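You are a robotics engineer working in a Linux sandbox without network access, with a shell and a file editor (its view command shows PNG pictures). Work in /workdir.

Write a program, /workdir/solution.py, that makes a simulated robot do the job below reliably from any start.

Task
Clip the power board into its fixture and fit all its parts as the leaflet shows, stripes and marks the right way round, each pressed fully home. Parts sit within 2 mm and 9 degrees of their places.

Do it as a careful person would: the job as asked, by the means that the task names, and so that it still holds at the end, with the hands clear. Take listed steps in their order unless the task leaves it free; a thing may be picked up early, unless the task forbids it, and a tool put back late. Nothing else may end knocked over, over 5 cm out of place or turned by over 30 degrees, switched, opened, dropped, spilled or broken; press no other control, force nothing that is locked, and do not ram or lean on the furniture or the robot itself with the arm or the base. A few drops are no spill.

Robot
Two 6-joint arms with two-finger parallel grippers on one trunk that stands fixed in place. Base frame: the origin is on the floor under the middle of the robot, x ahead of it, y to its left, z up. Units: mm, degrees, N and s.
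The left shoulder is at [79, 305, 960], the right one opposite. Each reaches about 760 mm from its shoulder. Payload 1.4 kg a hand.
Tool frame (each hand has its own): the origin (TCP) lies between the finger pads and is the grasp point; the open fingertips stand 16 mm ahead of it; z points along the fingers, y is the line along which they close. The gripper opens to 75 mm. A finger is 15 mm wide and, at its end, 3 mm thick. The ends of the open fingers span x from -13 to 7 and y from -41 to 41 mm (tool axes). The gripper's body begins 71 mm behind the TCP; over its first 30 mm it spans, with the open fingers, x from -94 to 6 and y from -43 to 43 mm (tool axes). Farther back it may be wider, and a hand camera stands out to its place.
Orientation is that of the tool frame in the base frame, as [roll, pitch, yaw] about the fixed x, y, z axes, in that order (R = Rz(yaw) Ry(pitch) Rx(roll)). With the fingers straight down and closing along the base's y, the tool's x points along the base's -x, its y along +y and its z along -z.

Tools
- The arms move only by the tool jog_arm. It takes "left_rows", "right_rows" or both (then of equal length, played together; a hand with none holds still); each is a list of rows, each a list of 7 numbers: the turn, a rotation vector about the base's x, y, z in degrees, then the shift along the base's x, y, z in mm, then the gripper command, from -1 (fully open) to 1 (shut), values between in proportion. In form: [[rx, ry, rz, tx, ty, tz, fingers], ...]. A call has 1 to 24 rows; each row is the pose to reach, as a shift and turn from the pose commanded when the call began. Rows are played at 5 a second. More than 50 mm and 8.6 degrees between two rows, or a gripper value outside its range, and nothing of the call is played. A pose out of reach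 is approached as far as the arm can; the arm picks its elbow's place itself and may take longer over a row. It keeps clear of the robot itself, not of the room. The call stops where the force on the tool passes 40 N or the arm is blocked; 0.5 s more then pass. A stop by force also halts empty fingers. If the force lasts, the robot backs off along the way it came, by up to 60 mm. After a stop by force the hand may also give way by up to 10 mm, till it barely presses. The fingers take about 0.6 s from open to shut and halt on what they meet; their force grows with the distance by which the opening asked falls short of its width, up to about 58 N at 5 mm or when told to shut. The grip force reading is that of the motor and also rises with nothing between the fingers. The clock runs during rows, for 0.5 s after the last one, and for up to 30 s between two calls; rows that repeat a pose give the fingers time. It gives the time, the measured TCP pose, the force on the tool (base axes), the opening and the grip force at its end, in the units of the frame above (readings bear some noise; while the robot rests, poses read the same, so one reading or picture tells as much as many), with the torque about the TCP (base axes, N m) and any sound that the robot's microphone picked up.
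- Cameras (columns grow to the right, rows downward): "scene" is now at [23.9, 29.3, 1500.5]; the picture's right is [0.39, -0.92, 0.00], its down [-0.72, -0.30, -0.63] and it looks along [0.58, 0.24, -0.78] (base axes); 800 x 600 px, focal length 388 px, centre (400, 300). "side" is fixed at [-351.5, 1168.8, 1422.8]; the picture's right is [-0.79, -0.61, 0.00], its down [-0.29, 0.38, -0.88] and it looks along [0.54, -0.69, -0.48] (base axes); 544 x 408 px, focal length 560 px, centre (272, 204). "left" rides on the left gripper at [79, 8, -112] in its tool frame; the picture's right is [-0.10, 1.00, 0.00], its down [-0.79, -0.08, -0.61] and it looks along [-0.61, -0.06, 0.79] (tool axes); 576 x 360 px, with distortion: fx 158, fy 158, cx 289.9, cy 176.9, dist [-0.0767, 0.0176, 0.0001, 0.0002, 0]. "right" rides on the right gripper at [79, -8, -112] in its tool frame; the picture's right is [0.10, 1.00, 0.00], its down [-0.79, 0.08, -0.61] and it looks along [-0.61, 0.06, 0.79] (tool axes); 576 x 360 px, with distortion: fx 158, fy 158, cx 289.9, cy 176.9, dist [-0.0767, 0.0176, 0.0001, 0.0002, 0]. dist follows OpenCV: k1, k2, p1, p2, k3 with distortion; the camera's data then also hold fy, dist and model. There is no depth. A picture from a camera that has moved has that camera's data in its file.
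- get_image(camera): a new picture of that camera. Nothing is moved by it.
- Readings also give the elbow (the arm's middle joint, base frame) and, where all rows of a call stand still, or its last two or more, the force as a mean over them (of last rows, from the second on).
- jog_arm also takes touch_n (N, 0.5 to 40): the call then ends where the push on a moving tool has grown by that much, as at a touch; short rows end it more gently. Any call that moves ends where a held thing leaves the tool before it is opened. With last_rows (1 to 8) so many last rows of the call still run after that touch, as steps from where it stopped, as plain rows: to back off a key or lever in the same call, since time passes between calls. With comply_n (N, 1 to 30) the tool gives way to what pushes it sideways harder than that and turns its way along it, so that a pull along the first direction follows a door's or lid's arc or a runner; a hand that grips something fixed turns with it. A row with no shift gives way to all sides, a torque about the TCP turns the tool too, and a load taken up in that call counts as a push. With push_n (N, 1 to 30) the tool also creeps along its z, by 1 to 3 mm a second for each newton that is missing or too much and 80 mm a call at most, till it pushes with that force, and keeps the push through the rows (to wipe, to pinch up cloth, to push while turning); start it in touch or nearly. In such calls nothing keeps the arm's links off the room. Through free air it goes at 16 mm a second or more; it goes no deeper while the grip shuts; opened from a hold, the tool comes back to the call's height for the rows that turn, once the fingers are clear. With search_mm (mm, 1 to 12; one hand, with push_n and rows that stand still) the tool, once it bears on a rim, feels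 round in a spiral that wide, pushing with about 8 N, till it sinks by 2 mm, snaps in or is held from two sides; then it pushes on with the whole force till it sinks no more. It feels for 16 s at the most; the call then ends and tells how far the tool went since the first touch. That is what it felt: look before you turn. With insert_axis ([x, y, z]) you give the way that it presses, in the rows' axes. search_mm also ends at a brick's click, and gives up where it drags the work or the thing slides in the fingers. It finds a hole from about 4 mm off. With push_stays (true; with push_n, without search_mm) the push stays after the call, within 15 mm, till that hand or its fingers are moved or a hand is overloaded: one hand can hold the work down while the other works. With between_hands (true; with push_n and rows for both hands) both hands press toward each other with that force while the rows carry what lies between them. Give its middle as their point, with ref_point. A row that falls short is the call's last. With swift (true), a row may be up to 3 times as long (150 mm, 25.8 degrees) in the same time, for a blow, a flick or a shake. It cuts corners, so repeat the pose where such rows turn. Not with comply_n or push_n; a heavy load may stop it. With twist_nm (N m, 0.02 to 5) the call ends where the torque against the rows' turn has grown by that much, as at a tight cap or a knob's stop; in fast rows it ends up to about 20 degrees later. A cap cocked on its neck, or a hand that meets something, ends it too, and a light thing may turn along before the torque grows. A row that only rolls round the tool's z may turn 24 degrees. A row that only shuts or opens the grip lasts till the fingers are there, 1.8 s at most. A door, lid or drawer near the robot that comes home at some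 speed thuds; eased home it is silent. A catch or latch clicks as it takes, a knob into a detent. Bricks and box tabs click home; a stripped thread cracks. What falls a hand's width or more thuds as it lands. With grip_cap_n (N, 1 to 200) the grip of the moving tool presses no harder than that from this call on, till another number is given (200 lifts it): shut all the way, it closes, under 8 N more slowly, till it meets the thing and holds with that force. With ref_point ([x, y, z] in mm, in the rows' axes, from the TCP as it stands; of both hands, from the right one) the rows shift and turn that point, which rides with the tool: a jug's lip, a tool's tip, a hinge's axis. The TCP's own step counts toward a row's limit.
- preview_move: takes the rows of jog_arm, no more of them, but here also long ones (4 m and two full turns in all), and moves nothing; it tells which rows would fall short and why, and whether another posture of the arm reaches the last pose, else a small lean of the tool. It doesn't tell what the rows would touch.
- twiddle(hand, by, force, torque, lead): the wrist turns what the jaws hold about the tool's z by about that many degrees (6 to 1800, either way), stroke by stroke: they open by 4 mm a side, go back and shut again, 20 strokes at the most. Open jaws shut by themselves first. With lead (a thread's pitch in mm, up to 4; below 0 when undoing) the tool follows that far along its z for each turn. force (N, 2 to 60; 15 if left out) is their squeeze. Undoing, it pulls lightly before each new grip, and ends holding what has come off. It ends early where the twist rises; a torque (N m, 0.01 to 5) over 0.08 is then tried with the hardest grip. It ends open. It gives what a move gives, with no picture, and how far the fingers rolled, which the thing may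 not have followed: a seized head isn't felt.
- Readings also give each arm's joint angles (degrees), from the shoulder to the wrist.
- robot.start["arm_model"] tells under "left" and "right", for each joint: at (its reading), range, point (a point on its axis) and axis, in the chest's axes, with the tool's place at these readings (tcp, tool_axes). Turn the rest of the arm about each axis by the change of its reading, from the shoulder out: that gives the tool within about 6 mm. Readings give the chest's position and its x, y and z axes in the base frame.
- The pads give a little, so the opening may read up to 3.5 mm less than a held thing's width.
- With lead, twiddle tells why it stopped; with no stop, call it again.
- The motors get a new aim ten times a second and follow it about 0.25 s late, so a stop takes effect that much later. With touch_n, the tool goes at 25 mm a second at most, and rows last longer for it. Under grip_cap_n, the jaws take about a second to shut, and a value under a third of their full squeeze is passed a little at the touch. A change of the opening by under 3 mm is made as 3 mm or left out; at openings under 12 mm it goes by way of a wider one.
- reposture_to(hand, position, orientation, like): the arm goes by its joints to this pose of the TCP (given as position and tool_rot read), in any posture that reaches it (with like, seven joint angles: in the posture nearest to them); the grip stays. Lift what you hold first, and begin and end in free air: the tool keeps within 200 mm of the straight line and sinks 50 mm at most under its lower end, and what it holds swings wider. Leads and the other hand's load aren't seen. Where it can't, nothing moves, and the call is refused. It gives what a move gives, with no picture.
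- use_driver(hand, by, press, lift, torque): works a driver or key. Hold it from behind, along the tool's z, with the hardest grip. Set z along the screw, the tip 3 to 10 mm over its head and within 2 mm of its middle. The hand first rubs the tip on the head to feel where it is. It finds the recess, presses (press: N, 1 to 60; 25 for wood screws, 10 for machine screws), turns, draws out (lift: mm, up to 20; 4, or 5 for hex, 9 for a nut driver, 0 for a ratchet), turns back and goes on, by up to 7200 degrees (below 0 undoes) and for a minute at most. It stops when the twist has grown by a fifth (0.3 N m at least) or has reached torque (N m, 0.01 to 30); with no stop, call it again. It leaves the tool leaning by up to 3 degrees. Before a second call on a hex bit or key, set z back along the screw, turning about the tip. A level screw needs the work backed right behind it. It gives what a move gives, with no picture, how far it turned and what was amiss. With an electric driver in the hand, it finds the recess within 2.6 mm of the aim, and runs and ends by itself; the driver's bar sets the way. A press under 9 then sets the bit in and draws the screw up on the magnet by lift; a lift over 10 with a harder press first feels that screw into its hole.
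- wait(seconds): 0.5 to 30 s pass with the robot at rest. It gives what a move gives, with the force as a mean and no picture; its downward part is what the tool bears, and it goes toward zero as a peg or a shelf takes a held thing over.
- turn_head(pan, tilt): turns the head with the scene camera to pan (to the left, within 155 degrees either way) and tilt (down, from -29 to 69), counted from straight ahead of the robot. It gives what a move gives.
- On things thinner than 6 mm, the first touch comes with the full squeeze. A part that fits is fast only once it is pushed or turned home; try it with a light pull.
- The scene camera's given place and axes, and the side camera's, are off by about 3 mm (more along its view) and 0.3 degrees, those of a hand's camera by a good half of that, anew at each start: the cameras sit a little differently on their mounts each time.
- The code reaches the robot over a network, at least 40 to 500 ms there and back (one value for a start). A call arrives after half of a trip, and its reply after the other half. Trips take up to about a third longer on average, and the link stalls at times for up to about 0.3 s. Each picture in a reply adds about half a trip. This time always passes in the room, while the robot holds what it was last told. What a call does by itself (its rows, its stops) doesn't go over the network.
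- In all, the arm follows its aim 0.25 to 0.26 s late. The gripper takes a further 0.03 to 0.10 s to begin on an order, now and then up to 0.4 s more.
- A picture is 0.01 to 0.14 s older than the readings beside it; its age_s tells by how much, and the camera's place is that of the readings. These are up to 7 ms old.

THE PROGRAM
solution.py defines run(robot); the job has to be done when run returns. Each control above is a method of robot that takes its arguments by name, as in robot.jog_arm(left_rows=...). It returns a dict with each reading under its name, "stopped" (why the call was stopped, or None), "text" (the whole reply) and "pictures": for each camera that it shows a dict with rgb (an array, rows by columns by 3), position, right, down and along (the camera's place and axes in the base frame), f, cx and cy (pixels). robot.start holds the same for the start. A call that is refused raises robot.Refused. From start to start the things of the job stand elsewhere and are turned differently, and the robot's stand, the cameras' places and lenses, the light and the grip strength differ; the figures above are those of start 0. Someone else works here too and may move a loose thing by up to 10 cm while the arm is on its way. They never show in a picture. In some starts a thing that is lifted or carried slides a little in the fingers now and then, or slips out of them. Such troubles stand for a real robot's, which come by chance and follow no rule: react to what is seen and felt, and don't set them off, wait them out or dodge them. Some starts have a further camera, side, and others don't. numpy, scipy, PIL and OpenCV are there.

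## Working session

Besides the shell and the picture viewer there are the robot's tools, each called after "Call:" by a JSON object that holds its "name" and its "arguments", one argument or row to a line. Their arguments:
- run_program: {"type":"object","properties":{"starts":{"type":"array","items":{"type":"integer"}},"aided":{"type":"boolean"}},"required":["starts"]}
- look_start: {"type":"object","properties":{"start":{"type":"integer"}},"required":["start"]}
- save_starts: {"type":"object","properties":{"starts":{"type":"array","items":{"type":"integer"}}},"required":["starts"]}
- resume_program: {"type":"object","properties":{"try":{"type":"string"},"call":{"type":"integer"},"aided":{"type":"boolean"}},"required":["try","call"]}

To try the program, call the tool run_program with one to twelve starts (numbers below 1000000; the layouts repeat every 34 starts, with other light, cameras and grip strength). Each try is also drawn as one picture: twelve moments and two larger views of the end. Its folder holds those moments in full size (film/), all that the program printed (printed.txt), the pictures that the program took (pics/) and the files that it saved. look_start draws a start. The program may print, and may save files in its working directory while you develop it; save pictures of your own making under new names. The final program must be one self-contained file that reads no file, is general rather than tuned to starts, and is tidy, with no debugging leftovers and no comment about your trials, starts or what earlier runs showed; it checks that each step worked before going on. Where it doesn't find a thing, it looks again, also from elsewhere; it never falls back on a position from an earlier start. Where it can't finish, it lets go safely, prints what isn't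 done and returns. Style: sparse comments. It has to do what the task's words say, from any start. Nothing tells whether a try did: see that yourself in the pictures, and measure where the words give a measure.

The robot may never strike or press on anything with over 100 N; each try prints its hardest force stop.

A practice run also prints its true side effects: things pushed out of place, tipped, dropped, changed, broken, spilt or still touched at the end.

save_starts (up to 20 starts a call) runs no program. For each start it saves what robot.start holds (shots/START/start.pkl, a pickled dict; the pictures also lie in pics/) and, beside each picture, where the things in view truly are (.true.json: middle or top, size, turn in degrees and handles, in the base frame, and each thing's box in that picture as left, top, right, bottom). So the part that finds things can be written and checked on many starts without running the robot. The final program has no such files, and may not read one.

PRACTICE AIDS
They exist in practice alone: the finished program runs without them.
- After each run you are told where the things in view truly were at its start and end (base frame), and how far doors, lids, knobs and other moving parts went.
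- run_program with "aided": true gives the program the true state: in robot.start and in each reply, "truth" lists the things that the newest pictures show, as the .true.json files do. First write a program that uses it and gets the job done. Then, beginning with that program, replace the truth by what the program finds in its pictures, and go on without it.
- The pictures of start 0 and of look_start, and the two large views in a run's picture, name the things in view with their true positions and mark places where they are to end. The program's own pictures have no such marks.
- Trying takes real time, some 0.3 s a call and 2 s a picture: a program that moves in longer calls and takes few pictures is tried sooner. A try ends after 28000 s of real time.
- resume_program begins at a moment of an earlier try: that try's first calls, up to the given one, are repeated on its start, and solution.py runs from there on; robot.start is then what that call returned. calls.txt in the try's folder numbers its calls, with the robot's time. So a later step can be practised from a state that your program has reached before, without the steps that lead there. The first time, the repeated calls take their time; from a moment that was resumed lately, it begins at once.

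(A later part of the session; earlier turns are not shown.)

```bash
cd /workdir && cat src/h_plan.py src/j_job.py
```

```text
# ---------------------------------------------------------------- choosing grasps

HANDING = 1.0
TURNS = Rotation.random(1500, random_state=0).as_matrix()


def back(T, distance):
    return T @ pose(None, (0, 0, -distance))


def letdown(part, G):
    """The cost of grasps that are like those that have failed on a part."""
    return sum(0.5 * (angle(G.T, T) < 25) for T in part.tried[1:][-3:])


class Planner(Scout):
    def reach(self, arm, part, G, places, spare, leeway=0, tolls=0):
        """What it costs to have each grasp on a part at the best of some places, and which place that is."""
        cost, where = np.full(len(G), np.inf), np.zeros(len(G), int)
        down = np.einsum("pk,gkc->pgc", places[:, 2, :3], G.T[:, :3, 1:3])
        p, g = np.nonzero((np.abs(down[..., 0]) < 0.45) & (down[..., 1] < -0.3))
        p, g = np.array([p, g])[:, draw(G.cost[g], 20000)]
        W = places[p] @ G.T[g]
        free = np.minimum(slack(arm.hand, arm.joints(W)), slack(arm.hand, arm.joints(shifted(W, 25 * UP))) + 2) - leeway
        own = np.where(free > 1, 2.5 / np.maximum(free, 1), np.inf) + 3 * down[p, g, 0] ** 2 + np.broadcast_to(tolls, len(places))[p]
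        for width in np.unique(G.width):
            balls = bulk(arm.hand, width + spare, leeway)
            which = np.flatnonzero(G.width[g] == width)
            own[which] += 0.3 * tight(height(W[which], balls), 0.3)
            order = which[draw(own[which] + G.cost[g[which]], len(which))]
            own[order[800:]], which = np.inf, order[:800][np.isfinite(own[order[:800]])]
            own[which] += tight(clearance(W[which], balls, self.obstacles(part), 8.0), 0.7)
        order = np.argsort(-own)
        cost[g[order]], where[g[order]] = own[order], p[order]
        return cost, where

    def fitting(self, arm, part, goal, G, leeway=0):
        if part.name == "fuse":
            G = replace(G, cost=np.where(G.width > 20, G.cost, np.inf))
        cost, where = self.reach(arm, part, G, goal @ part.kind.alike, 6, leeway)
        tools = goal @ part.kind.alike[where] @ G.T
        steep = unit(apply(tools, arm.seat[:3, 3]) - self.fixture.T[:3, 3])[:, 2]
        cost += 6 * part.kind.snaps * np.maximum(tools[:, 2, 2] + 0.75, 0) + 12 * np.maximum(0.36 - steep, 0)
        return np.where(np.isfinite(G.cost), cost, np.inf), where

    def onward(self, arm, part, goal, G, depth):
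        """The grasps that lead to a goal with no more than so many hand-overs, with the cost of the rest."""
        direct = G.plus(self.fitting(arm, part, goal, G, 4)[0])
        if not depth or not len(G):
            return direct
        takers = self.onward(self.other(arm), part, goal, grasps(part.kind), depth - 1).sample(110)
        some = G.sample(110)
        handed = some.plus(HANDING + (together(arm.hand, some, takers) + takers.cost).min(1, initial=np.inf))
        return Grasps.join([direct, handed]).plus(0)

    def picks(self, arm, part):
        G = grasps(part.kind)
        return G.plus(self.reach(arm, part, G, part.T[None], 13)[0] + letdown(part, G))

    def rough_picks(self, arm, part):
        """Grasps that need not be square to a part: the fingers turn it as they shut."""
        if part is self.board:
            return self.picks(arm, part)
        top = max([*part.T[:3, :3].T, *-part.T[:3, :3].T], key=lambda axis: axis[2])
        sets, tilts = [], [np.eye(3)] + [rotation(np.cross(top, UP))] * (part.kind.axis is None and int(top[2] < 0.99))
        for turn, tilt in itertools.product((-28, -14, 0, 14, 28), tilts):
            twisted = turned(part.T, rz(rad(turn)) @ tilt, part.middle)
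            for G in (grasps(part.kind), grasps(part.kind, True)):
                G = G.plus(self.reach(arm, part, G, twisted[None], 13 + abs(turn) // 3)[0] + angle(twisted, part.T) / 20)[:40]
                G.T = inv(part.T) @ twisted @ G.T
                sets.append(G[[clearance(T[None], bulk(arm.hand, min(width + 15 + abs(turn) // 3, 75)), [(part.model, np.eye(4))])[0] > 2.5
                               for T, width in zip(G.T, G.width)]])
        G = Grasps.join(sets)
        return G.plus(letdown(part, G))

    def touches(self, arm, point, part=None):
        """Tool poses with the fingertips at a point, which may be on a part; the most upright first."""
        yaw, lean = (g.ravel() for g in np.meshgrid(range(0, 360, 10), range(0, 62, 3)))
        R = aim(yaw, lean)
        poses, balls = pose(R, point - R @ (0.75, 0, 16) + np.outer(5.75 * np.sin(rad(lean)), UP)), bulk(arm.hand, 10)
        free = np.minimum(*(slack(arm.hand, arm.joints(shifted(poses, z * UP))) for z in (0, 30)))
        good = (free > 3) & (np.minimum(height(poses, balls), clearance(poses, balls, self.obstacles(part))) > 1.5)
        return poses[good][np.argsort((lean + 60 / np.maximum(free, 1))[good])]

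    def footholds(self, arm, part):
        """Tool poses with the fingertips on the plate that a part's pins are stuck in, if they are; those near it first."""
        low = part.model.legs and part.world[2, 2] > 0.98 and part.world[2, 3] < TABLE + 13
        for model, T in self.furniture if low else ():
            if model is not REST and (np.abs(apply(inv(T) @ part.world, part.model.legs)) < model.box.half + 3)[:, :2].all(1).any():
                spots = apply(T, CHANCE.uniform(-1, 1, (60, 3)) * (model.box.half - 12) * (1, 1, 0) + 11 * UP)
                for spot in spots[np.argsort(2 * norm(spots - part.middle, axis=1) + norm(spots - T[:3, 3], axis=1))]:
                    touches = self.touches(arm, spot)
                    for touch in touches[clearance(touches, bulk(arm.hand, 10), self.hands(arm) + self.loose()) > 15][:3]:
                        if self.room(arm, shifted(touch, 25 * UP)[None])[0] > 10 and self.passable(arm, arm.joints(shifted(touch, 25 * UP))):
                            yield touch

    def shoves(self, arm, part):
        """Ways to push a part along, each with the tool pose to begin at; those toward the fixture and toward more room first."""
        hull, home = apply(part.T, part.model.hull) - part.middle, unit(self.fixture.middle - part.middle)
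        ways = rz(rad(np.arange(0, 360, 20)))[:, :, 0]
        room = clearance(pose(None, 22 * ways + 6 * UP) @ part.T, rim(part.model, np.eye(4)), self.obstacles(part), 15.0)
        for way in ways[draw(-ways @ home - room / 5, len(ways))]:
            for touch in self.touches(arm, part.middle + ((hull @ way).min() - 13) * way + (hull[:, 2].min() + 4) * UP)[:1]:
                if slack(arm.hand, arm.joints(shifted(touch, 30 * way))) > 2:
                    yield way, touch

    def first_grasp(self, part, goal):
        """The cost, the hand and the grasp with which a part is best taken up on its way to a goal."""
        picks, best = {arm: self.picks(arm, part) for arm in self.arms.values()}, (np.inf, None, None)
        for depth, enough in enumerate((2.0, 3.5, 0) if part is not self.board else (0,)):
            for arm, G in picks.items():
                G = self.onward(arm, part, goal, G, depth)
                if len(G) and G.cost[0] < best[0]:
                    best = G.cost[0], arm, G[:1]
            if best[0] < enough:
                break
        return best

    def best_place(self, part, goal, places, tolls=0):
        """From which of some places a part is best taken to its goal, and at what cost."""
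        best = np.inf, places[0]
        for depth, enough in enumerate((2.5, 0) if part is not self.board else (0,)):
            for arm in self.arms.values():
                G = self.onward(arm, part, goal, grasps(part.kind), depth).sample(400)
                cost, where = self.reach(arm, part, G, places, 13, 3, tolls - np.min(tolls))
                if (cost + G.cost).min(initial=np.inf) < best[0]:
                    best = (cost + G.cost).min(), places[where[np.argmin(cost + G.cost)]]
            if best[0] < enough:
                break
        return best

    def takings(self, part, goal):
        """The grasps with which the other hand may take a part over."""
        giver, taker, G = part.holder, self.other(part.holder), grasps(part.kind)
        direct = self.onward(taker, part, goal, G, 0).sample(1500)
        direct = direct.plus(HANDING + together(giver.hand, part.grasp, direct)[0])
        if direct.cost.min(initial=np.inf) < 4:
            return direct.sample(12)
        some = G.sample(2000)
        some = self.onward(taker, part, goal, some.plus(HANDING + together(giver.hand, part.grasp, some)[0]), 1)
        return Grasps.join([direct, some]).sample(12)

    def showings(self, part):
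        """Poses of the other hand, in a held part's frame, from which it sees what the holder's own camera can't."""
        arm, helper, n, striped = part.holder, self.other(part.holder), 1500, part.kind.axis == 2
        R, middle = TURNS[CHANCE.permutation(len(TURNS))[:n]], part.model.middle
        sight = (R @ ry(rad(CHANCE.uniform(-28, -8, n))) @ rx(rad(CHANCE.uniform(-20, 20, n))))[:, :, 2]
        far = CHANCE.uniform(95, 150, n)
        cameras = middle - far[:, None] * sight
        T, holder = pose(R, cameras) @ inv(helper.seat), [(gripper(arm.hand, part.width), inv(part.T))]
        own = unit(middle - apply(inv(part.T), arm.seat[:3, 3]))
        cost = far / 80 + 3 * hidden(part.model, np.eye(4), cameras, holder) + 3 * (sight @ own) ** 2 - np.abs(sight @ part.T[1, :3])
        cost += sum(1.5 * np.maximum(sight @ unit(middle - eye), 0) ** 4 for eye in part.eyes[-3:])
        cost += np.maximum(sight[:, 2] + 0.55, 0) * (2.5 if part.doubtful or striped else 0.8)
        cost -= striped * 1.5 * (1 - abs(part.T[1, 0]) / 2) * sight[:, 0]
        cost += np.where(clearance(T, bulk(helper.hand, round(helper.gap)), holder + [(part.model, np.eye(4))]) > 22, 0, np.inf)
        return Grasps(T, np.full(n, round(helper.gap)), np.zeros(n)).plus(cost)[:60]

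    def meetings(self, part, options, distance):
        """Poses of the holder, each with an option that the other hand can get to from some distance back; the best first."""
        giver, taker = part.holder, self.other(part.holder)
        spots = np.array(list(itertools.product(range(310, 551, 60), range(-240, 241, 80), (TABLE + 90, TABLE + 140))))
        spots = spots[np.argsort(self.exposure(spots) + norm(spots[:, :2] - (370, 0), axis=1) / 300)[:20]]
        places = pose(TURNS, spots[:, None]).reshape(-1, 4, 4) @ pose(None, -part.model.middle)
        places = places[slack(giver.hand, giver.joints(places @ inv(part.T))) > 10]
        places, options = places[CHANCE.integers(len(places), size=40000)], options[CHANCE.integers(len(options), size=40000)]
        A, B = places @ inv(part.T), places @ options.T
        qa, qb = giver.joints(A), taker.joints(B)
        free = np.minimum(slack(giver.hand, qa), slack(taker.hand, qb))
        over = np.abs(apply(inv(self.fixture.T), places[:, :3, 3])[:, :2]) < (130, 95)
        cost = options.cost + 12 / np.maximum(free, 1e-3) + 0.7 * (A[:, 2, 2] + (B @ taker.seat)[:, 2, 2]) + places[:, 2, 3] / 250
        cost += 0.3 * over.all(1) + 1.5 * self.exposure(places[:, :3, 3]) + 0.15 * np.abs(qa - giver.q).max(1)
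        best = np.argsort(cost)[:min(300, (free > 8).sum())]
        A, B, options = A[best], B[best], options[best]
        ok = apart(giver.hand, qa[best], qb[best]) > 20
        for arm, T, gap in ((giver, A, part.width), (taker, B, min(options.width.max(initial=0) + 16, 75))):
            for poses in (T, back(T, distance)):
                balls = bulk(arm.hand, gap)
                ok &= (slack(arm.hand, arm.joints(poses)) > 5) & (height(poses, balls) > 28)
                ok &= clearance(poses, balls, self.obstacles(part)) > 26
        return [(A[k], options[[k]]) for k in np.flatnonzero(ok)[:10]]



# ---------------------------------------------------------------- the job

PATIENCE = 7000


class Job(Worker):
    mishap, filled, unseen, obstructed = None, (), (), False

    def resting_places(self, part, rests):
        """Poses in which a part can be left for the time being, and what each costs."""
        spots = apply(self.fixture.T, [(x, y, 0) for x in range(-340, 341, 20) for y in range(-185, 150, 20)]) * (1, 1, 0) + TABLE * UP
        if part is self.board:
            return self.board_places(spots)
        room = clearance(pose(None, spots), np.array([(0, 0, 4, 0.0)]), self.obstacles(part), 70.0)
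        cost = np.where((room > 30) & self.bare(spots), 25 / np.maximum(room, 1) + norm((spots - (390, 0, 0))[:, :2], axis=1) / 250, np.inf)
        cost += 1.5 * self.exposure(spots)
        spots, cost = (a[draw(cost, min(25, np.isfinite(cost).sum()))] for a in (spots, cost))
        turns = pose(rz(rad(np.arange(0, 360, 20)))) @ np.array(rests)[:, None]
        places = pose(None, spots)[:, None] @ turns.reshape(-1, 4, 4)
        return places.reshape(-1, 4, 4), np.repeat(cost, places.shape[1])

    def board_places(self, spots):
        """The same for the board: across the fixture, on the table, or on what lies flat there."""
        across = self.fixture.T @ pose(rz(rad([s * a for s in (-1, 1) for a in range(60, 121, 15)])), (0, 0, 5.8))
        flat = pose(rz(CHANCE.uniform(0, 2 * math.pi, 4000)), CHANCE.choice(spots, 4000) + 1.6 * UP)
        flat = flat[np.all([Map.at(self.top, apply(flat, corner)) for corner in BOARD_CORNERS], 0)]
        things = [thing for thing in self.obstacles(self.board) if all(thing is not prop for prop in self.props)]
        low, high = (clearance(shifted(flat, z * UP), rim(BOARD.model, np.eye(4)), things, 8.0) > 6 for z in (0, 15))
        sets = across[:0] if self.obstructed else across, flat[low & high], shifted(flat[~low & high], 9 * UP)
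        return np.concatenate(sets), np.repeat((0, 1, 2), [len(places) for places in sets])

    def set_aside(self, part, goal):
        """Moves a part to where it can be taken up well for its goal."""
        if not part.holder:
            arm, G = min(((arm, self.rough_picks(arm, part)) for arm in self.arms.values()), key=lambda o: o[1].cost.min(initial=np.inf))
            if not len(G):
                return self.shove(part)
            if not self.pick(arm, part, G[:1]):
                return
            self.examine(View(self, arm), part)
        arm, kind = part.holder, part.kind
        hanging = [aim(0, lean)[2] @ part.T[:3, :3] for lean in (0, 25)]
        for rests in ([rest @ S for rest in kind.steady for S in kind.alike[:24:2]], [part.model.resting(-up) for up in hanging]):
            places, cost = self.resting_places(part, rests)
            for drop in (0, 4, 10):
                ways = Grasps(shifted(places, drop * UP) @ inv(part.T), np.full(len(places), part.width), cost)
                if len(ways := ways.plus(self.reach(arm, part, ways, np.eye(4)[None], 12, 3 * (not drop))[0]).sample(200)):
                    return self.put_down(part, self.best_place(part, goal, shifted(ways.T @ part.T, -drop * UP), ways.cost / 2)[1])
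        raise Trouble(f"there is nowhere to put the {part.name} down")

    def fetch(self, part, goal):
        """Takes a part up by a grasp that leads on to its goal; moves it first where that pays."""
        for limit in (2.2, 3.5, 6, 12):
            cost, arm, grasp = self.first_grasp(part, goal)
            self.planned(part, cost, arm, grasp)
            rest = max(part.kind.steady, key=lambda T: T[2, :3] @ part.T[2, :3])
            if cost > limit and self.best_place(part, goal, self.resting_places(part, [rest])[0])[0] + 1 < cost or cost > limit + 3:
                self.set_aside(part, goal)
            elif self.pick(arm, part, grasp):
                return
        raise Trouble(f"there is no good grasp on the {part.name}")

    def planned(self, *a):
        pass

    def get_bearings(self):
        places = self.survey()
        for arm in self.arms.values():
            if not arm.calibrated:
                self.park(self.other(arm))
                self.calibrate(arm)
        self.inspect(places)

    def clear_fixture(self):
        for _ in range(12):
            if not self.board:
                self.inspect(self.survey())
            if not self.blocking():
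                self.inspect([place for place in self.overlook(self.fixture, 9 if self.mishap else 13) if self.in_fixture(place)])
            if not self.blocking():
                return
            part = min(self.blocking(), key=self.hardness)
            if not part.holder:
                self.check(part)
            if part in self.blocking():
                self.set_aside(part, self.fixture.T @ SEAT @ next(s for s in SLOTS if s.kind == part.name).entry)
        raise Trouble("the fixture doesn't get empty")

    def blocking(self):
        return [part for part in self.parts if part.holder or self.in_fixture(part.middle)]

    def hardness(self, part):
        return 0 if part.holder else min(self.picks(arm, part).cost.min(initial=99) for arm in self.arms.values())

    def lay_board(self):
        if not self.board or self.mishap and not self.board.holder and not self.in_fixture(self.board.middle):
            self.clear_fixture()
        board, fixture = self.board, self.fixture
        if not board.holder:
            self.check(board)
            self.fetch(board, fixture.T @ SEAT)
        arm = board.holder
        self.examine(View(self, arm), board)
        if self.obstructed or not np.isfinite(self.fitting(arm, board, fixture.T @ SEAT, board.grasp)[0][0]):
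            try:
                self.set_aside(board, fixture.T @ SEAT)
            finally:
                self.obstructed = False
            raise Trouble("the board has to be gripped anew")
        self.make_way(arm, fixture.T[:3, 3])
        self.travel(arm, shifted(fixture.T, 28 * UP) @ inv(board.T))

        def look():
            view = View(self, arm)
            view.observe(fixture)
            self.belief.blur(board, board.doubt(1, 1))
            self.examine(view, board)

        look()
        arm.settle(shifted(fixture.T, 22 * UP) @ inv(board.T), 1.5)
        look()
        hunt, self.obstructed = Hunt(self, board, fixture, SEAT, 3, spread(0.7, 0.3)), True
        for _ in range(14):
            hunt.level = 3
            hunt.dab(4)
            if hunt.landings[-1, 3] < 1.8:
                break
        else:
            hunt.leave()
            raise Trouble("the board doesn't go into its fixture")
        arm.bear(0, board.middle)
        self.release(board)
        look()
        off = inv(fixture.T @ SEAT) @ board.T
        if norm(off[:2, 3]) > 2 or apply(off, BOARD_CORNERS)[:, 2].max() > 1.8:
            raise Trouble("the board doesn't lie flat in its fixture")
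        self.mounted = True

    def stroke(self, pivot):
        """The hand and the poses with which a clip is turned on from where it stands."""
        turns, best = np.r_[np.arange(min(self.clips[pivot], 80), 88, 6), 93], (np.inf, None, None)
        W = self.fixture.T @ np.array([wing(pivot, turn) for turn in turns])
        for arm, lean, flip in itertools.product(self.arms.values(), range(0, 51, 5), (1, -1)):
            z = aim(deg(math.atan2(W[0, 1, 3] - 300 * SIDE[arm.hand], W[0, 0, 3] - 60)), lean)[:, 2]
            y = flip * unit(np.cross(z, W[:, :3, 0]))
            x = np.cross(y, z)
            T = pose(np.stack([x, y, 0 * x + z], -1), apply(W, (3, 0, 8.5)) - 16 * z - 0.75 * x)
            n = int(np.argmin(np.r_[np.minimum(slack(arm.hand, arm.joints(T)), slack(arm.hand, arm.joints(shifted(T, 25 * UP)))) > 3, False]))
            cost = lean / 12 + 2.5 * (n < len(T)) * (1 - n / 2 / len(T))
            if n >= min(len(T), 4) and cost < best[0]:
                best = cost, arm, T[:n]
        if best[1] is None:
            raise Trouble("a clip is out of reach")
        return best[1:]

    def read_clip(self, arm, pivot):
        view = View(self, arm)
        view.observe(self.board)
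        picture = view.picture()
        found = max((fit(picture, CLIP, self.fixture.T @ wing(pivot, turn), spread(1, (0.3, 0.3, 6)), (0.8, 0, 0)) for turn in range(0, 91, 15)),
                    key=lambda e: e.gain)
        self.note(view, self.board, found)
        self.clips[pivot] = 45 + np.sign(pivot[0] * pivot[1]) * deg(heading(inv(self.fixture.T @ wing(pivot, 45)) @ found.T))

    def shut_clip(self, pivot):
        for _ in range(4):
            arm, poses = self.stroke(pivot)
            self.make_way(arm, poses[0, :3, 3])
            self.travel(arm, shifted(poses[0], 20 * UP), 17)
            self.look(arm, self.board)
            arm.settle(poses[0], 1.2, 6)
            arm.grip(0)
            arm.glide(*poses[1:], poses[-1], step=24)
            arm.grip(17)
            arm.glide(shifted(arm.tool, 25 * UP), step=10)
            self.read_clip(arm, pivot)
            if self.clips[pivot] > 85:
                return
        raise Trouble("a clip doesn't shut")

    def fit_part(self, slot):
        part = next((part for part in self.parts if part.holder and part.name == slot.kind), None)
        if part is None:
            self.let_go()
            part = self.find(slot.kind)
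            if self.check(part) and part.lies_at(self.board.T @ slot.seat, 2.5, 10) and self.reinstate(part, slot):
                return
            self.fetch(part, self.board.T @ slot.entry)
        for _ in range(6):
            if part.gauged is None:
                self.gauge(part)
            goal = self.board.T @ slot.entry
            direct = self.fitting(part.holder, part, goal, part.grasp)[0][0]
            options = self.takings(part, goal) if direct > 2.5 else part.grasp[:0]
            self.planned(part, direct, options.cost.min(initial=np.inf), None)
            if self.hand_over(part, options[options.cost < min(direct, 7)]):
                continue
            if not np.isfinite(direct):
                break
            if self.insert(part, slot):
                return
        self.set_aside(part, goal)
        raise Trouble(f"the {part.name} has to be gripped anew")

    def reinstate(self, part, slot):
        """Counts a part as fitted that a closer look shows in its seat after all, unless it has yet to snap in."""
        if not part.kind.snaps or part.proof == UNPROVEN:
            self.rig.snapped = False
            self.tamp(self.nearer(part.middle), part)
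            if part.kind.snaps and not self.rig.snapped:
                return False
        part.put(self.board.T @ slot.seat, part.doubt(0.3, 0.5))
        part.slot, part.rivals, part.proof = slot, [], SETTLED
        return True

    def vacant(self, slots):
        return [slot for slot in slots if all(part.slot is not slot for part in self.parts)]

    def fill(self, slots):
        """Fits what is missing from some slots, in their order."""
        while vacant := self.vacant(slots):
            self.fit_part(vacant[0])

    def go_on_to(self, slot):
        """Fits a slot's part, and first those that have come loose again."""
        self.fill((*self.filled, slot))
        self.filled += (slot,)

    def look_over(self):
        """Checks every part once more, from both hands."""
        self.fill(SLOTS)
        for part in self.parts:
            part.eyes = []
        for arm in self.arms.values():
            self.make_way(arm, self.board.middle)
            self.face(arm, self.board)
            self.audit(arm)
        self.audit(arm, *[part for part in self.fitted() if not part.eyes])

    def find(self, name):
        if name not in [part.name for part in self.spare()] and self.unseen.count(name) < 2:
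            self.take_stock()
        for part in sorted(self.spare(), key=lambda part: (-min(part.merit, TRUSTED), norm(part.middle - self.fixture.middle))):
            if part.name == name:
                return part
        self.unseen += (name,)
        raise Trouble(f"no {name} is to be seen")

    def recover(self):
        """Takes the hands up into free air, and forgets what they have lost."""
        for arm in self.arms.values():
            load = self.held(arm)
            if load and arm.gap < arm.clamped - 4:
                load.put(load.world, spread(30, 20))
                if load is self.board:
                    self.board = None
                else:
                    self.parts.remove(load)
                arm.grip(30)
            if self.room(arm, arm.tool[None])[0] < 15:
                arm.glide(raised(arm.tool, 40), step=10)

    def let_go(self):
        """Puts down whatever a hand holds."""
        for load in filter(None, map(self.held, self.arms.values())):
            self.set_aside(load, self.goal(load))

    def goal(self, part):
        slots = [slot.entry for slot in self.vacant(SLOTS) if slot.kind == part.name]
        return self.fixture.T @ SEAT @ (slots + [np.eye(4)])[0]

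    def attempt(self, step, tries=10):
        """Does a step, and again after a mishap; gives what kept it from being done, if anything."""
        for k in range(tries):
            try:
                if self.mishap:
                    self.recover()
                if k % 3 == 2:
                    self.let_go()
                step()
                self.mishap = None
                break
            except (Trouble, self.rig.robot.Refused) as trouble:
                self.mishap = trouble
                self.troubled(trouble)
            if self.rig.reply["t"] > PATIENCE:
                break
        return self.mishap

    def stand_clear(self):
        self.let_go()
        for arm in sorted(self.arms.values(), key=lambda arm: -arm.tip[2]):
            self.park(arm)

    def troubled(self, trouble):
        pass

    def steps(self):
        yield "find the things", self.get_bearings
        yield "empty the fixture", self.clear_fixture
        yield "lay the board in", self.lay_board
        for pivot in PIVOTS:
            yield "shut a clip", partial(self.shut_clip, pivot)
        yield "look round", self.take_stock
        for slot in SLOTS:
            yield f"fit the {slot.kind}", partial(self.go_on_to, slot)
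        yield "see that all parts sit right", self.look_over
        yield "take the hands clear", self.stand_clear


def run(robot):
    job = Job(robot)
    steps = list(job.steps())
    for k, (name, step) in enumerate(steps):
        if mishap := job.attempt(step):
            print(f"Not done: {name} ({mishap}).")
            if not job.mounted or min(job.clips.values()) < 60 and name != "shut a clip":
                print("Not begun:", ", ".join(later for later, _ in steps[k + 1:-1]))
                job.attempt(job.stand_clear)
                return
```

```bash
cd /workdir && cat src/d_robot.py src/f_cell.py
```

```text
# ---------------------------------------------------------------- the robot and what it knows

class Trouble(Exception):
    """A step did not go as it should."""


class Belief:
    """The joint uncertainty of the arms' errors and the things' poses."""

    def __init__(self):
        self.cov, self.spans = np.zeros((0, 0)), {}

    def reset(self, owner, cov):
        if owner not in self.spans:
            self.spans[owner] = slice(len(self.cov), len(self.cov) + len(cov))
            self.cov = np.pad(self.cov, (0, len(cov)))
        span = self.spans[owner]
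        self.cov[span], self.cov[:, span] = 0, 0
        self.cov[span, span] = cov

    def of(self, owner):
        return self.cov[self.spans[owner], self.spans[owner]]

    def blur(self, owner, cov, first=0, keep=1.0):
        span = slice(self.spans[owner].start + first, self.spans[owner].start + first + len(cov))
        self.cov[span] *= keep
        self.cov[:, span] *= keep
        self.cov[span, span] += cov

    def effect(self, owner, J, first=0):
        H, start = np.zeros((6, len(self.cov))), self.spans[owner].start + first
        H[:, start:start + J.shape[1]] = J
        return H

    def update(self, H, before, after, change):
        K = self.cov @ H.T @ np.linalg.inv(before)
        self.cov -= K @ (before - after) @ K.T
        self.cov = (self.cov + self.cov.T) / 2
        for owner, span in self.spans.items():
            owner.correct(K[span] @ change)


UNPROVEN, FELT, SEEN, SETTLED = range(4)


class Thing:
    """Something to be moved; its pose T is given in the tool frame while an arm holds it."""

    def __init__(self, belief, name, kind, T, cov):
        self.belief, self.name, self.kind, self.model = belief, name, kind, kind.model
        self.merit, self.spotted, self.rivals, self.eyes = 0, None, [], []
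        self.width, self.slides, self.tried, self.dazzling = 0, 0, [], False
        self.slot, self.credit, self.proof = None, 0, UNPROVEN
        self.put(T, cov)

    def put(self, T, cov, holder=None):
        self.T, self.holder, self.gauged = T, holder, None
        self.belief.reset(self, cov)

    def correct(self, change):
        self.T = self.T @ twist(change)

    @property
    def world(self):
        return self.holder.tool @ self.T if self.holder else self.T

    @property
    def middle(self):
        return apply(self.world, self.model.middle)

    @property
    def grasp(self):
        return Grasps(inv(self.T)[None], np.array([self.width]), np.zeros(1))

    def doubt(self, shift, turn):
        """A spread about the middle, along the axes of the world or of the tool that holds it."""
        return spread(shift, turn, pose(self.T[:3, :3].T, self.model.middle))

    @property
    def doubtful(self):
        return any(score > -40 for _, score in self.rivals)

    def suspect(self, flips, score):
        """Takes further ways in which the part may be turned into account."""
        for F in flips:
            known = np.array([np.eye(4)] + [way for way, _ in self.rivals])
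            if angle(F @ self.kind.alike[:, None], known).min() > 20:
                self.rivals.append((F, score))

    def lies_at(self, T, shift, turn):
        return norm(apply(T, self.model.middle) - self.middle) < shift and angle(T @ self.kind.alike, self.world).min() < turn

    def unsettle(self):
        """Allows for a round part having rolled."""
        for S in self.kind.spins(30):
            self.suspect([S], -angle(S, np.eye(4)) / 6)

    def effect(self):
        H = self.belief.effect(self, np.eye(6))
        return H + adjoint(inv(self.T)) @ self.holder.effect() if self.holder else H


TIP = np.array([0.0, 0.0, 12.0])
MIDDLE = pose(None, (450, 0, 760))
WOBBLE = spread(1.3, 0.35, pose(None, (-20, 0, -60)))


class Arm:
    """One arm. Its errors are those of its stand, its joints' zeros, the posture at hand and its camera's seat."""

    def __init__(self, rig, hand):
        self.rig, self.hand, self.belief = rig, hand, rig.belief
        self.lag, self.lead, self.push = np.zeros(6), np.zeros(6), 0.0
        self.droop, self.friction, self.weight = rad([0, -0.1, -0.12, 0, 0, 0]), FRICTION, 0.0
        self.order, self.q, self.opening, self.strain, self.clamped, self.adrift = None, None, 75.0, np.zeros(6), 0, False
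        self.forget()

    def forget(self):
        self.errors, self.calibrated = np.zeros(24), False
        self.belief.reset(self, block_diag(spread(15, 1), np.diag(rad([2.0] * 6) ** 2), WOBBLE, spread(2.5, 0.25)))

    def read(self, reply, anew):
        self.reading = pose(Rotation.from_euler("xyz", reply[self.hand + "_tool_rot"], degrees=True).as_matrix(),
                            reply[self.hand + "_position"])
        self.force, self.gap = np.array(reply[self.hand + "_force"]), reply[self.hand + "_finger_gap"]
        q = inverse(self.hand, self.reading)
        if self.q is not None:
            moved = np.abs(q - self.q)
            keep = math.exp(-deg(moved.sum()) / 90)
            self.errors[12:18] *= keep
            self.belief.blur(self, (1 - keep ** 2) * WOBBLE, 12, keep)
            pull = np.tanh(self.pull(q) / (0.4 * FRICTION))
            self.lag = np.where(moved > rad(0.6), pull, np.clip(self.lag + (q - self.q) / BACKLASH, -1, 1))
        if anew:
            self.order = self.reading
        self.q, self.bent = q, sag(self.hand, q) - BACKLASH * self.lag - GIVE * self.strain

    def pull(self, q):
        """How far the order leads the joints against their friction."""
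        return inverse(self.hand, self.order) - self.droop - self.strain / STIFFNESS - q

    def learn(self, before, share):
        """Puts what the joints fell short by, in a free move from some angles, down to droop and friction."""
        way = np.sign(self.lead)
        short = self.pull(self.q) - way * self.friction
        short *= (way * short > 0) | (way * (self.q - before) > rad(0.3)) & (np.abs(self.lead) > self.friction)
        self.learned(short)
        self.droop = np.clip(self.droop + share * short, -0.015, 0.015)
        self.friction = np.clip(self.friction + 0.4 * share * way * short, 0.7 * FRICTION, 1.6 * FRICTION)

    def learned(self, short):
        pass

    def correct(self, change):
        self.errors += change

    @property
    def stand(self):
        return MIDDLE @ twist(self.errors[:6]) @ inv(MIDDLE)

    def poses(self, q):
        """Where the tool truly is at these readings."""
        return self.stand @ forward(self.hand, q + self.errors[6:12] + self.bent) @ twist(self.errors[12:18])

    def joints(self, T):
        """The readings at which the tool is truly at these poses."""
        q = inverse(self.hand, inv(self.stand) @ T @ inv(twist(self.errors[12:18]))) - self.errors[6:12]
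        return q - (sag(self.hand, q) if q.ndim == 1 else self.bent)

    @property
    def tool(self):
        return self.poses(self.q)

    @property
    def tip(self):
        return apply(self.tool, TIP)

    @property
    def eye(self):
        return apply(self.tool, self.seat[:3, 3])

    @property
    def seat(self):
        return mount(self.hand) @ twist(self.errors[18:])

    def effect(self):
        """How the errors move the tool, in its own frame."""
        frames = links(self.hand, self.q + self.errors[6:12])
        ways, points = axes(self.hand, frames)
        back = inv(frames[-1])
        by_joints = adjoint(back) @ np.vstack([np.cross(points, ways).T, ways.T])
        return self.belief.effect(self, np.hstack([adjoint(back @ MIDDLE), by_joints, np.eye(6)]))

    def rows(self, orders):
        return {self.hand + "_rows": [[*deg(Rotation.from_matrix(T[:3, :3] @ self.order[:3, :3].T).as_rotvec()).tolist(),
                                       *(T - self.order)[:3, 3].tolist(), self.squeeze] for T in orders]}

    def allowed(self, path):
        """Whether the robot itself finds that a path keeps clear of the other arm."""
        if norm(limbs(self.hand, path)[:, :, None] - limbs(OTHER[self.hand], self.rig.arms[OTHER[self.hand]].q), axis=-1).min() > 190:
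            return True
        some = path[np.linspace(0, len(path) - 1, min(len(path), 24)).astype(int)]
        return "the other arm" not in self.rig.robot.preview_move(**self.rows(forward(self.hand, some)))["text"]

    def play(self, orders, **options):
        """Runs through poses of the robot's own reckoning; tells whether nothing held it up."""
        for k in range(0, len(orders), 24):
            part = orders[k:k + 24]
            reply = self.rig.robot.jog_arm(**self.rows(part), **options)
            short = "out of reach" in reply["text"]
            if reply["stopped"] or short:
                self.strain, self.adrift = np.zeros(6), True
                self.rig.take(reply, self)
                if short:
                    self.reset()
            else:
                self.order = part[-1]
                self.rig.take(reply)
            if self.gap < self.clamped - 4:
                raise Trouble(f"the {self.hand} hand lost its hold")
            if reply["stopped"] or short:
                return False
        return True

    def follow(self, path, push=0.0, at=None, calm=0, **options):
        """Runs through joint angles, leading each joint by its friction; after the calm rows it comes to bear down on a point."""
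        most, last, orders = self.friction + BACKLASH, self.q - BACKLASH * self.lag - GIVE * self.strain, []
        give, before = GIVE + 1 / STIFFNESS, self.strain
        lead = np.clip(inverse(self.hand, self.order) - last - self.droop - give * before, -most, most)
        ways, points = axes(self.hand, links(self.hand, self.q + self.errors[6:12]))
        lever = apply(inv(self.stand), self.tip if at is None else at) - points
        self.strain = np.cross(ways, lever) @ ((self.weight - push) / 1000 * self.stand[2, :3])
        for q, strain in zip(path, [before] * calm + list(np.linspace(before, self.strain, len(path) - calm + 1)[1:])):
            share = np.minimum(np.abs(q - last) / rad(0.08), 1)
            lead, last = lead + share * (most * np.sign(q - last) - lead), q
            orders.append(forward(self.hand, np.clip(q + lead + self.droop + give * strain, *(LIMITS + (0.005, -0.005)).T)))
        self.lead, self.push = lead, push
        return self.play(fill(self.order, orders), **options)

    def glide(self, *goals, step=15, **options):
        """Moves the tool along straight lines."""
        return self.follow([self.joints(T) for T in fill(self.tool, goals, step, step / 3)], **options)

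    def settle(self, goal, within=1.0, step=8, via=()):
        """Glides to a pose, and makes up for what friction leaves short."""
        known = self.droop, self.friction
        for k in range(10):
            before = self.q
            if not self.glide(*(() if k else via), goal, step=step):
                raise Trouble(f"the {self.hand} hand was stopped")
            self.learn(before, 0.3 if k else 0.2)
            short = norm(self.tip - apply(goal, TIP))
            if short < within + min(0.1 * k * k, 2.5):
                return
            if short * k > 30:
                break
        self.adrift, (self.droop, self.friction) = True, known
        raise Trouble(f"the {self.hand} hand doesn't get to where it should")

    def arrive(self, path, goal):
        """Makes sure that a path has led to its goal; goes back some way if something holds the hand up."""
        if not self.adrift and norm(self.tip - apply(self.poses(goal), TIP)) < 9:
            return self.learn(path[max(len(path) - 3, 0)], 0.08)
        try:
            self.reset()
            self.settle(self.poses(goal), 3)
        except Trouble:
            self.follow(list(path[np.argmin(norm(path - self.q, axis=1))::-1][:8]))
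            raise

    def bear(self, push, at=None, *goals):
        """Goes over to a downward force, where the tool stands or after passing some poses."""
        path = [self.joints(T) for T in goals or [self.tool]]
        return self.follow(path + path[-1:] * int(1 + abs(push - self.push) / 3.5), push, at, len(path) - 1)

    def reset(self):
        """Makes the robot's order known again, in free air; edges away from the trunk if that is refused."""
        robot, self.adrift = self.rig.robot, False
        for _ in range(4):
            self.order, turn = self.reading, Rotation.from_matrix(self.reading[:3, :3]).as_euler("xyz", degrees=True)
            try:
                return self.rig.take(robot.reposture_to(hand=self.hand, position=self.order[:3, 3].tolist(), orientation=turn.tolist(),
                                                        like=self.rig.reply[self.hand + "_joint angles"]))
            except robot.Refused:
                away = [15, 0, 8] if berth(self.hand, self.q) < 50 else [0, 10 * SIDE[self.hand], 15]
                self.rig.take(robot.jog_arm(**{self.hand + "_rows": [[0, 0, 0, *away, self.squeeze]]}), self)

    @property
    def squeeze(self):
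        return float(np.clip(1 - self.opening / 37.5, -1, 1))

    def grip(self, opening, **options):
        self.opening, self.clamped, self.weight = opening, 0, 0.0
        self.play([self.order], **options)


def fill(start, goals, step=49, turn=8.4):
    """Poses along straight lines through the goals, in steps of limited size."""
    poses = []
    for goal in goals:
        d, v = goal[:3, 3] - start[:3, 3], Rotation.from_matrix(goal[:3, :3] @ start[:3, :3].T).as_rotvec()
        n = math.ceil(max(norm(d) / step, deg(norm(v)) / turn, 1))
        poses += [pose(rotation(v * k / n) @ start[:3, :3], start[:3, 3] + d * k / n) for k in range(1, n + 1)]
        start = goal
    return poses


class Rig:
    """The robot's controls and cameras."""

    def __init__(self, robot):
        self.robot, self.reply, self.belief, self.snapped = robot, robot.start, Belief(), False
        self.arms = {hand: Arm(self, hand) for hand in SIDE}
        self.lenses = {name: Lens(robot.start["pictures"][name]) for name in ("scene", *SIDE)}
        for arm in self.arms.values():
            arm.read(robot.start, True)

    def take(self, reply, stopped=None):
        self.reply = reply
        self.snapped |= "heard: snap" in reply["text"]
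        for arm in self.arms.values():
            arm.read(reply, arm is stopped)

    def picture(self, name):
        reply = self.robot.get_image(camera=name)
        self.snapped |= "heard: snap" in reply["text"]
        data = reply["pictures"][name]
        R = Rotation.from_matrix(np.stack([data["right"], data["down"], data["along"]], 1)).as_matrix()
        return Picture(self.lenses[name], data["rgb"], pose(R, data["position"]))


# ---------------------------------------------------------------- the bench: looking and moving about

SURE, TRUSTED = 60, 0.2
WINDOWS = np.array([0.0, 1.0, 0.0])


class View:
    """A picture from a hand's camera, good until something moves."""

    def __init__(self, bench, arm):
        self.bench, self.arm, self.shot = bench, arm, bench.rig.picture(arm.hand)
< truncated lines 345-407 >
... observe(self, thing, least=0.5):
        found = self.measure(thing)
        if seen := found.convincing(least):
            self.accept(thing, found)
        self.bench.note(self, thing, found)
        return seen

    def shows(self, part):
        """Whether a part is near and in plain sight."""
        P = apply(inv(self.arm.tool @ self.arm.seat), part.middle)
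        return ((np.abs(P[:2]) < P[2] * np.array((1.4, 0.85))).all() and norm(P) < 260
                and hidden(part.model, part.world, self.arm.eye[None], self.bench.in_the_way(part, self.arm))[0] < 0.3)

    def in_place(self, part):
        """Whether a part's colours show where it is taken to be."""
        return fit(self.picture(part), part.model, part.world, spread(0.7, 1), (0.7, 0)).presence > 0.6

    def glance(self, thing):
        """Where a big thing is by this picture alone."""
        cov = spread(2.5, 0.8, pose(None, apply(inv(thing.world), self.arm.tip)))
        found = fit(self.picture(thing), self.model(thing), thing.world, cov, (2.5, 1.5, 0.7, 0))
        self.bench.note(self, thing, found)
        return found.T if found.match > 0.4 else thing.world

    def take_bearings(self):
        """Corrects the arm by the board, if enough of that is in sight."""
        board = self.bench.board
        P = apply(inv(self.arm.tool @ self.arm.seat) @ board.T, [(x, y, 0) for x in (-70, 0, 70) for y in (-45, 0, 45)])
        inside = (np.abs(P[:, :2]) < P[:, 2:] * (1.7, 1.1)).all(1)
        return inside.sum() > 4 and unit(self.arm.eye - board.middle)[2] > 0.35 and self.observe(board, 0.55)

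    def in_hand(self, part, T, free=1.0):
        """How a part seems to sit in the camera's own hand, starting from T."""
        found = fit(self.picture(part), part.model, self.arm.tool @ T, free ** 2 * part.doubt((2.5, 0.3, 2.5), (0.5, 6, 0.5)))
        self.bench.note(self, part, found)
        return replace(found, T=inv(self.arm.tool) @ found.T)


def hidden(model, T, cameras, blockers):
    """The share of a thing that is out of each camera's sight."""
    spots = apply(T, model.middle + CORNERS * model.box.half * 0.6)
    lines = spots[:, None] + (cameras[:, None, None] - spots[:, None]) * np.geomspace(0.05, 0.9, 12)[:, None]
    blocked = clearance(pose(None, lines.reshape(-1, 3)), np.array([(0, 0, 0, 1.5)]), blockers, 1.0) < 0
    return blocked.reshape(lines.shape[:3]).any(2).mean(1)


def paced(path, poses, room, most):
    """Rows along a path, slower where there is little room."""
    steps = np.maximum(norm(np.diff(poses[:, :3, 3], axis=0), axis=1), 6 * angle(poses[1:], poses[:-1]))
    rows = np.r_[0, np.cumsum(steps / np.clip(1.2 * room[1:], 10, most) + 1e-6)]
    at = np.linspace(0, rows[-1], math.ceil(rows[-1]) + 1)[1:]
    return np.stack([np.interp(at, rows, q) for q in path.T], 1)


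class Bench:
    """The arms among the things on the table."""

    def __init__(self, robot):
        self.rig = Rig(robot)
        self.arms, self.belief = self.rig.arms, self.rig.belief
        self.fixture, self.board, self.clips, self.mounted = None, None, {}, False
        self.parts, self.furniture, self.leaflet, self.props = [], [], [], []
        self.unknown, self.duds, self.barren = [], [], []
        self.top = self.inland = self.plain = self.lookout = None

    def note(self, view, thing, found):
        pass

    def weighed(self, part, ways, fits):
        pass

    def other(self, arm):
        return self.arms[OTHER[arm.hand]]

    def held(self, arm):
        return next((thing for thing in [self.board] + self.parts if thing and thing.holder is arm), None)

    def loose(self, *skip):
        return [(thing.model, thing.world) for thing in [self.board] + self.parts if thing and thing not in skip]

    def tentative(self):
        return [part for part in self.parts if part.merit <= TRUSTED]

    def built_in(self):
        return [part for part in self.parts if part.slot and part.proof >= SEEN]

    def clip_poses(self):
        return [(CLIP, self.fixture.T @ wing(pivot, turn)) for pivot, turn in self.clips.items()]

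    def hands(self, *skip):
        return [(gripper(arm.hand, round(arm.gap)), arm.tool) for arm in self.arms.values() if arm not in skip]

    def in_the_way(self, thing, arm):
        """What may hide a thing from an arm's camera."""
        hands = self.hands(arm) + [(gripper(arm.hand, round(arm.gap), False), arm.tool)]
        if thing is self.fixture:
            return hands + self.loose()
        if thing is self.board:
            return hands + self.loose(thing, *self.tentative(), *self.built_in()) + self.clip_poses()
        return hands + self.loose(thing, self.board, *self.tentative())

    def obstacles(self, *skip):
        bolted = [(FIXTURE, self.fixture.T)] + self.clip_poses() if self.fixture else []
        return [(PLINTH, np.eye(4))] + self.furniture + self.leaflet + self.props + self.unknown + bolted + self.loose(*skip)

    def room(self, arm, poses, alone=False):
        """Clearance of a hand and its load at some poses; alone, the other arm doesn't count."""
        load, balls, other = self.held(arm), bulk(arm.hand, round(max(arm.gap, arm.opening))), self.other(arm)
        if load:
            balls = np.r_[balls, rim(load.model, load.T)]
        obstacles = self.obstacles(load) + ([] if alone else self.hands(arm))
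        room = np.minimum(clearance(poses, balls, obstacles, 40.0), height(poses, balls))
        q = arm.joints(poses)
        return np.min([room, berth(arm.hand, q) + 22] + ([] if alone else [apart(arm.hand, q, other.q)]), 0)

    def exposure(self, places):
        """From 0 where a thing that falls will stay on the table, to 1 at its edge and beyond."""
        return np.clip(1 - Map.at(self.inland, places) / 170, 0, 1)

    def detours(self, arm, goal, chances):
        """Joint angles to pass on the way to a goal: the plain ways first, then random ones."""
        start, end = arm.tool, arm.poses(goal)

        def via(T, h, way):
            home = unit((150, 250 * SIDE[arm.hand], 0) - T[:3, 3] * (1, 1, 0))
            return arm.joints(shifted(T, h * (UP, UP + home, 0.3 * UP - T[:3, 2], CHANCE.normal(UP - T[:3, 2]) / 2)[way]))

        for rise, fall, way in ((0, 0, 0), (40, 0, 0), (0, 40, 0), (40, 40, 0), (0, 70, 2), (70, 70, 2), (90, 90, 0), (70, 70, 1),
                                (150, 150, 0), (130, 130, 1), (130, 130, 2)):
            yield [via(T, h, way) for T, h in ((start, rise), (end, fall)) if h]
        for _ in range(chances):
            first, last = via(start, 60, 3), via(end, 60, 3)
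            yield [first, CHANCE.normal(first + CHANCE.random(6) * (last - first), 0.15), last]

    def routes(self, arm, goal, chances=0):
        """Paths that lead to some joint angles over everything; last those that are narrow or take a load toward the table's edge."""
        poor, end, load = [], arm.poses(goal)[None], self.held(arm)
        if self.room(arm, end) < min(self.room(arm, end, True), 2 if self.held(self.other(arm)) else 15):
            return
        for stops in self.detours(arm, goal, chances):
            stops = np.clip([arm.q, *stops, goal], *LIMITS.T)
            path = np.concatenate([stops[:1]] + [np.linspace(a, b, int(deg(np.abs(b - a).max()) / 2) + 5)[1:] for a, b in zip(stops, stops[1:])])
            poses = arm.poses(path)
            room, P = self.room(arm, poses), poses[:, :3, 3]
            need = np.minimum(np.minimum(room[0] + 0.3 * norm(P - P[0], axis=1), room[-1] + 0.3 * norm(P - P[-1], axis=1)) - 2, 25)
            risk = self.exposure(P) if load else np.zeros(1)
            lack, rash = max((need - room).max(), 0), max(risk.max() - max(risk[0], risk[-1], 0.2) - 0.12, 0)
            rows = paced(path, poses, room, 28 if load else 42)
            if lack + rash == 0:
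                yield rows
            elif lack < 3:
                poor.append((lack + 2 * rash, rows))
        yield from (rows for _, rows in sorted(poor, key=lambda entry: entry[0]))

    def passable(self, arm, goal):
        return next(self.routes(arm, goal), None) is not None

    def travel(self, arm, goal, opening=None, yielding=False):
        """Takes a hand to a pose, or to joint angles; the other arm makes way if it has to."""
        goal, other = goal if goal.ndim == 1 else arm.joints(goal), self.other(arm)
        arm.opening = arm.opening if opening is None else opening
        for last in (yielding, True):
            if arm.adrift and self.room(arm, arm.tool[None])[0] > 8:
                arm.reset()
            paths = itertools.islice(self.routes(arm, goal, 120 if last or self.held(other) else 20), 30 if last else 8)
            path = next(filter(arm.allowed, paths), None)
            if path is not None and arm.follow([*path, goal]):
                return arm.arrive(path, goal)
            if last:
                break
            with suppress(Trouble):
                self.park(other)
        raise Trouble(f"the {arm.hand} arm has no clear way")

    def parking(self, arm):
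        """Where a hand waits; with a load, low over the table."""
        s = SIDE[arm.hand]
        if not self.held(arm):
            return pose(aim(75 * s, 10), (150, 610 * s, 1000))
        spots = np.array(list(itertools.product((400, 460, 520), s * np.array((440, 500, 380, 300)), (850, 890))))
        poses = pose(aim(20 * s, 20), spots)
        cramped = (self.room(arm, poses, True) < 24) | (slack(arm.hand, arm.joints(poses)) < 4)
        return poses[np.argmin(self.exposure(spots) + norm(spots - spots[0], axis=1) / 400 + 2 * cramped)]

    def park(self, arm):
        goal = inverse(arm.hand, self.parking(arm))
        if np.abs(arm.q - goal).max() > 0.1:
            self.travel(arm, goal, yielding=True)

    def make_way(self, arm, place):
        """Parks the other arm if it is near a place."""
        other = self.other(arm)
        if norm((np.r_[limbs(other.hand, other.q), [other.tip]] - place)[:, :2], axis=1).min() < 190:
            self.park(other)

    def viewpoints(self, arm, place, distances, yaws, leans, rolls=(0,), offs=(12,), asides=(0,)):
        """Reachable tool poses from which the camera sees a place, clear of its own fingers."""
        radial = deg(math.atan2(place[1] - 300 * SIDE[arm.hand], place[0] - 60))
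        distance, yaw, lean, roll, off, aside = (g.ravel() for g in np.meshgrid(distances, np.add(yaws, radial), leans, rolls, offs, asides))
        R, sight = aim(yaw, lean, roll), distance[:, None] * (ry(rad(-off)) @ rx(rad(aside)) @ UP)
        poses = pose(R, place - (R @ (mount(arm.hand)[:3, 3] + sight)[..., None])[..., 0])
        return poses[(slack(arm.hand, arm.joints(poses)) > 6) & (height(poses, bulk(arm.hand, 75)) > 25)]

    def vantages(self, arm, thing):
        """Poses for a good look at a thing that adds to the last one, the best first."""
        place, T, size = thing.middle, thing.world, max(norm(thing.model.box.half) / 50, 1)
        poses = self.viewpoints(arm, place, np.array((120, 160, 210, 270)) * size ** 0.5, range(-90, 91, 30), range(-10, 56, 13),
                                offs=(0, 17), asides=(-30, 0, 30))
        cameras = apply(poses, arm.seat[:3, 3])
        far = norm(place - cameras, axis=1)
        sight = (place - cameras) / far[:, None]
        cost = far / 110 / size + 0.3 * np.abs(arm.joints(poses) - arm.q).max(1) + np.maximum(sight[:, 2] + 0.5, 0) * 3
        cost += 0.6 * np.maximum(sight @ T[:3, 2] + 0.4, 0) + sum(2 * (sight @ unit(place - apply(T, eye))) ** 2 for eye in thing.eyes[-1:])
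        cost += (4 if size > 2 else 0.8) * sight[:, 2] + 2.5 * np.maximum(sight @ WINDOWS - 0.3, 0)
        uv = self.rig.lenses[arm.hand].project(apply(inv(poses @ arm.seat), apply(T, thing.model.box.corners)))
        cost += np.maximum(np.abs(uv - self.rig.lenses[arm.hand].centre) - (230, 155), 0).max((1, 2)) / 20
        cost += 3 * hidden(thing.model, T, cameras, self.loose(thing, self.board) + self.unknown + self.leaflet)
        return poses[np.argsort(cost)]

    def face(self, arm, thing, shun=()):
        """Takes a hand's camera to a good look at a thing, keeping off some shapes; tells whether there is one."""
        poses, busy = self.vantages(arm, thing)[:200], self.held(self.other(arm)) is not None
        room = np.minimum(self.room(arm, poses, not busy), clearance(poses, bulk(arm.hand, round(arm.gap)), shun)) if len(poses) else []
        for last in (busy, True):
            for T in poses[np.greater(room, 24)][:8]:
                if self.passable(arm, arm.joints(T)):
                    self.travel(arm, T)
                    return True
            if last:
                return False
            self.park(self.other(arm))

    def seat_camera(self, arm):
        """Finds how the camera sits, and how sharp it is, from its view of the open fingers."""
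        view, cov = View(self, arm), self.belief.of(arm)[18:, 18:]
        shot, model = view.shot, fingers(round(arm.gap))
        picture = Picture(shot.lens, shot.rgb, arm.seat, [(Model([Solid("black", (-100, 30), 80, (-90, -38))]), np.eye(4))])
        J = -adjoint(arm.seat)
        cov = J @ cov @ J.T + spread(0.1, 0.03)
        found = fit(picture, model, np.eye(4), cov, (2, 1, 0, 0))
        if found.match > 0.6:
            self.belief.update(self.belief.effect(arm, J, 18), cov, found.cov, untwist(found.T))
            self.focus(Picture(shot.lens, shot.rgb, picture.camera, picture.others), model, found.T)
        return found.match > 0.6

    @staticmethod
    def focus(picture, model, T):
        def match(softness):
            picture.lens.softness = softness
            return fit(picture, model, T, spread(0.2, 0.05), (0,)).match
        picture.lens.softness = max((0.45, 0.6, 0.75, 0.9, 1.1, 1.35), key=match)

    def calibrate(self, arm):
        """Learns an arm's errors by looking at the fixture from several sides."""
        place = self.fixture.T[:3, 3]
        arm.forget()
        poses = self.viewpoints(arm, place, (240, 330), range(-75, 76, 25), (-10, 10, 30, 50), (-20, 0, 20))
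        joints = arm.joints(poses[(poses[:, 2, 3] > TABLE + 120) & (self.room(arm, poses, True) > 25)])
        picks = [int(draw(3 * norm(joints - joints.mean(0), axis=1), 1)[0])]
        while len(picks) < min(7, len(joints)):
            picks.append(int(np.argmax(norm(joints[:, None] - joints[picks], axis=2).min(1))))
        seated, seen, first = False, 0, picks[0]
        while picks:
            pick = first if first in picks else min(picks, key=lambda k: np.abs(joints[k] - arm.q).max())
            picks.remove(pick)
            self.travel(arm, joints[pick], 75)
            seated = seated or self.seat_camera(arm)
            seen += View(self, arm).observe(self.fixture, 0.65 if seen < 2 else 0.5)
            if seen < 3:
                self.belief.blur(arm, spread(2.0, 0.2))
        if seen < 4:
            raise Trouble(f"the {arm.hand} camera can't make out the fixture")
        arm.calibrated = True
```

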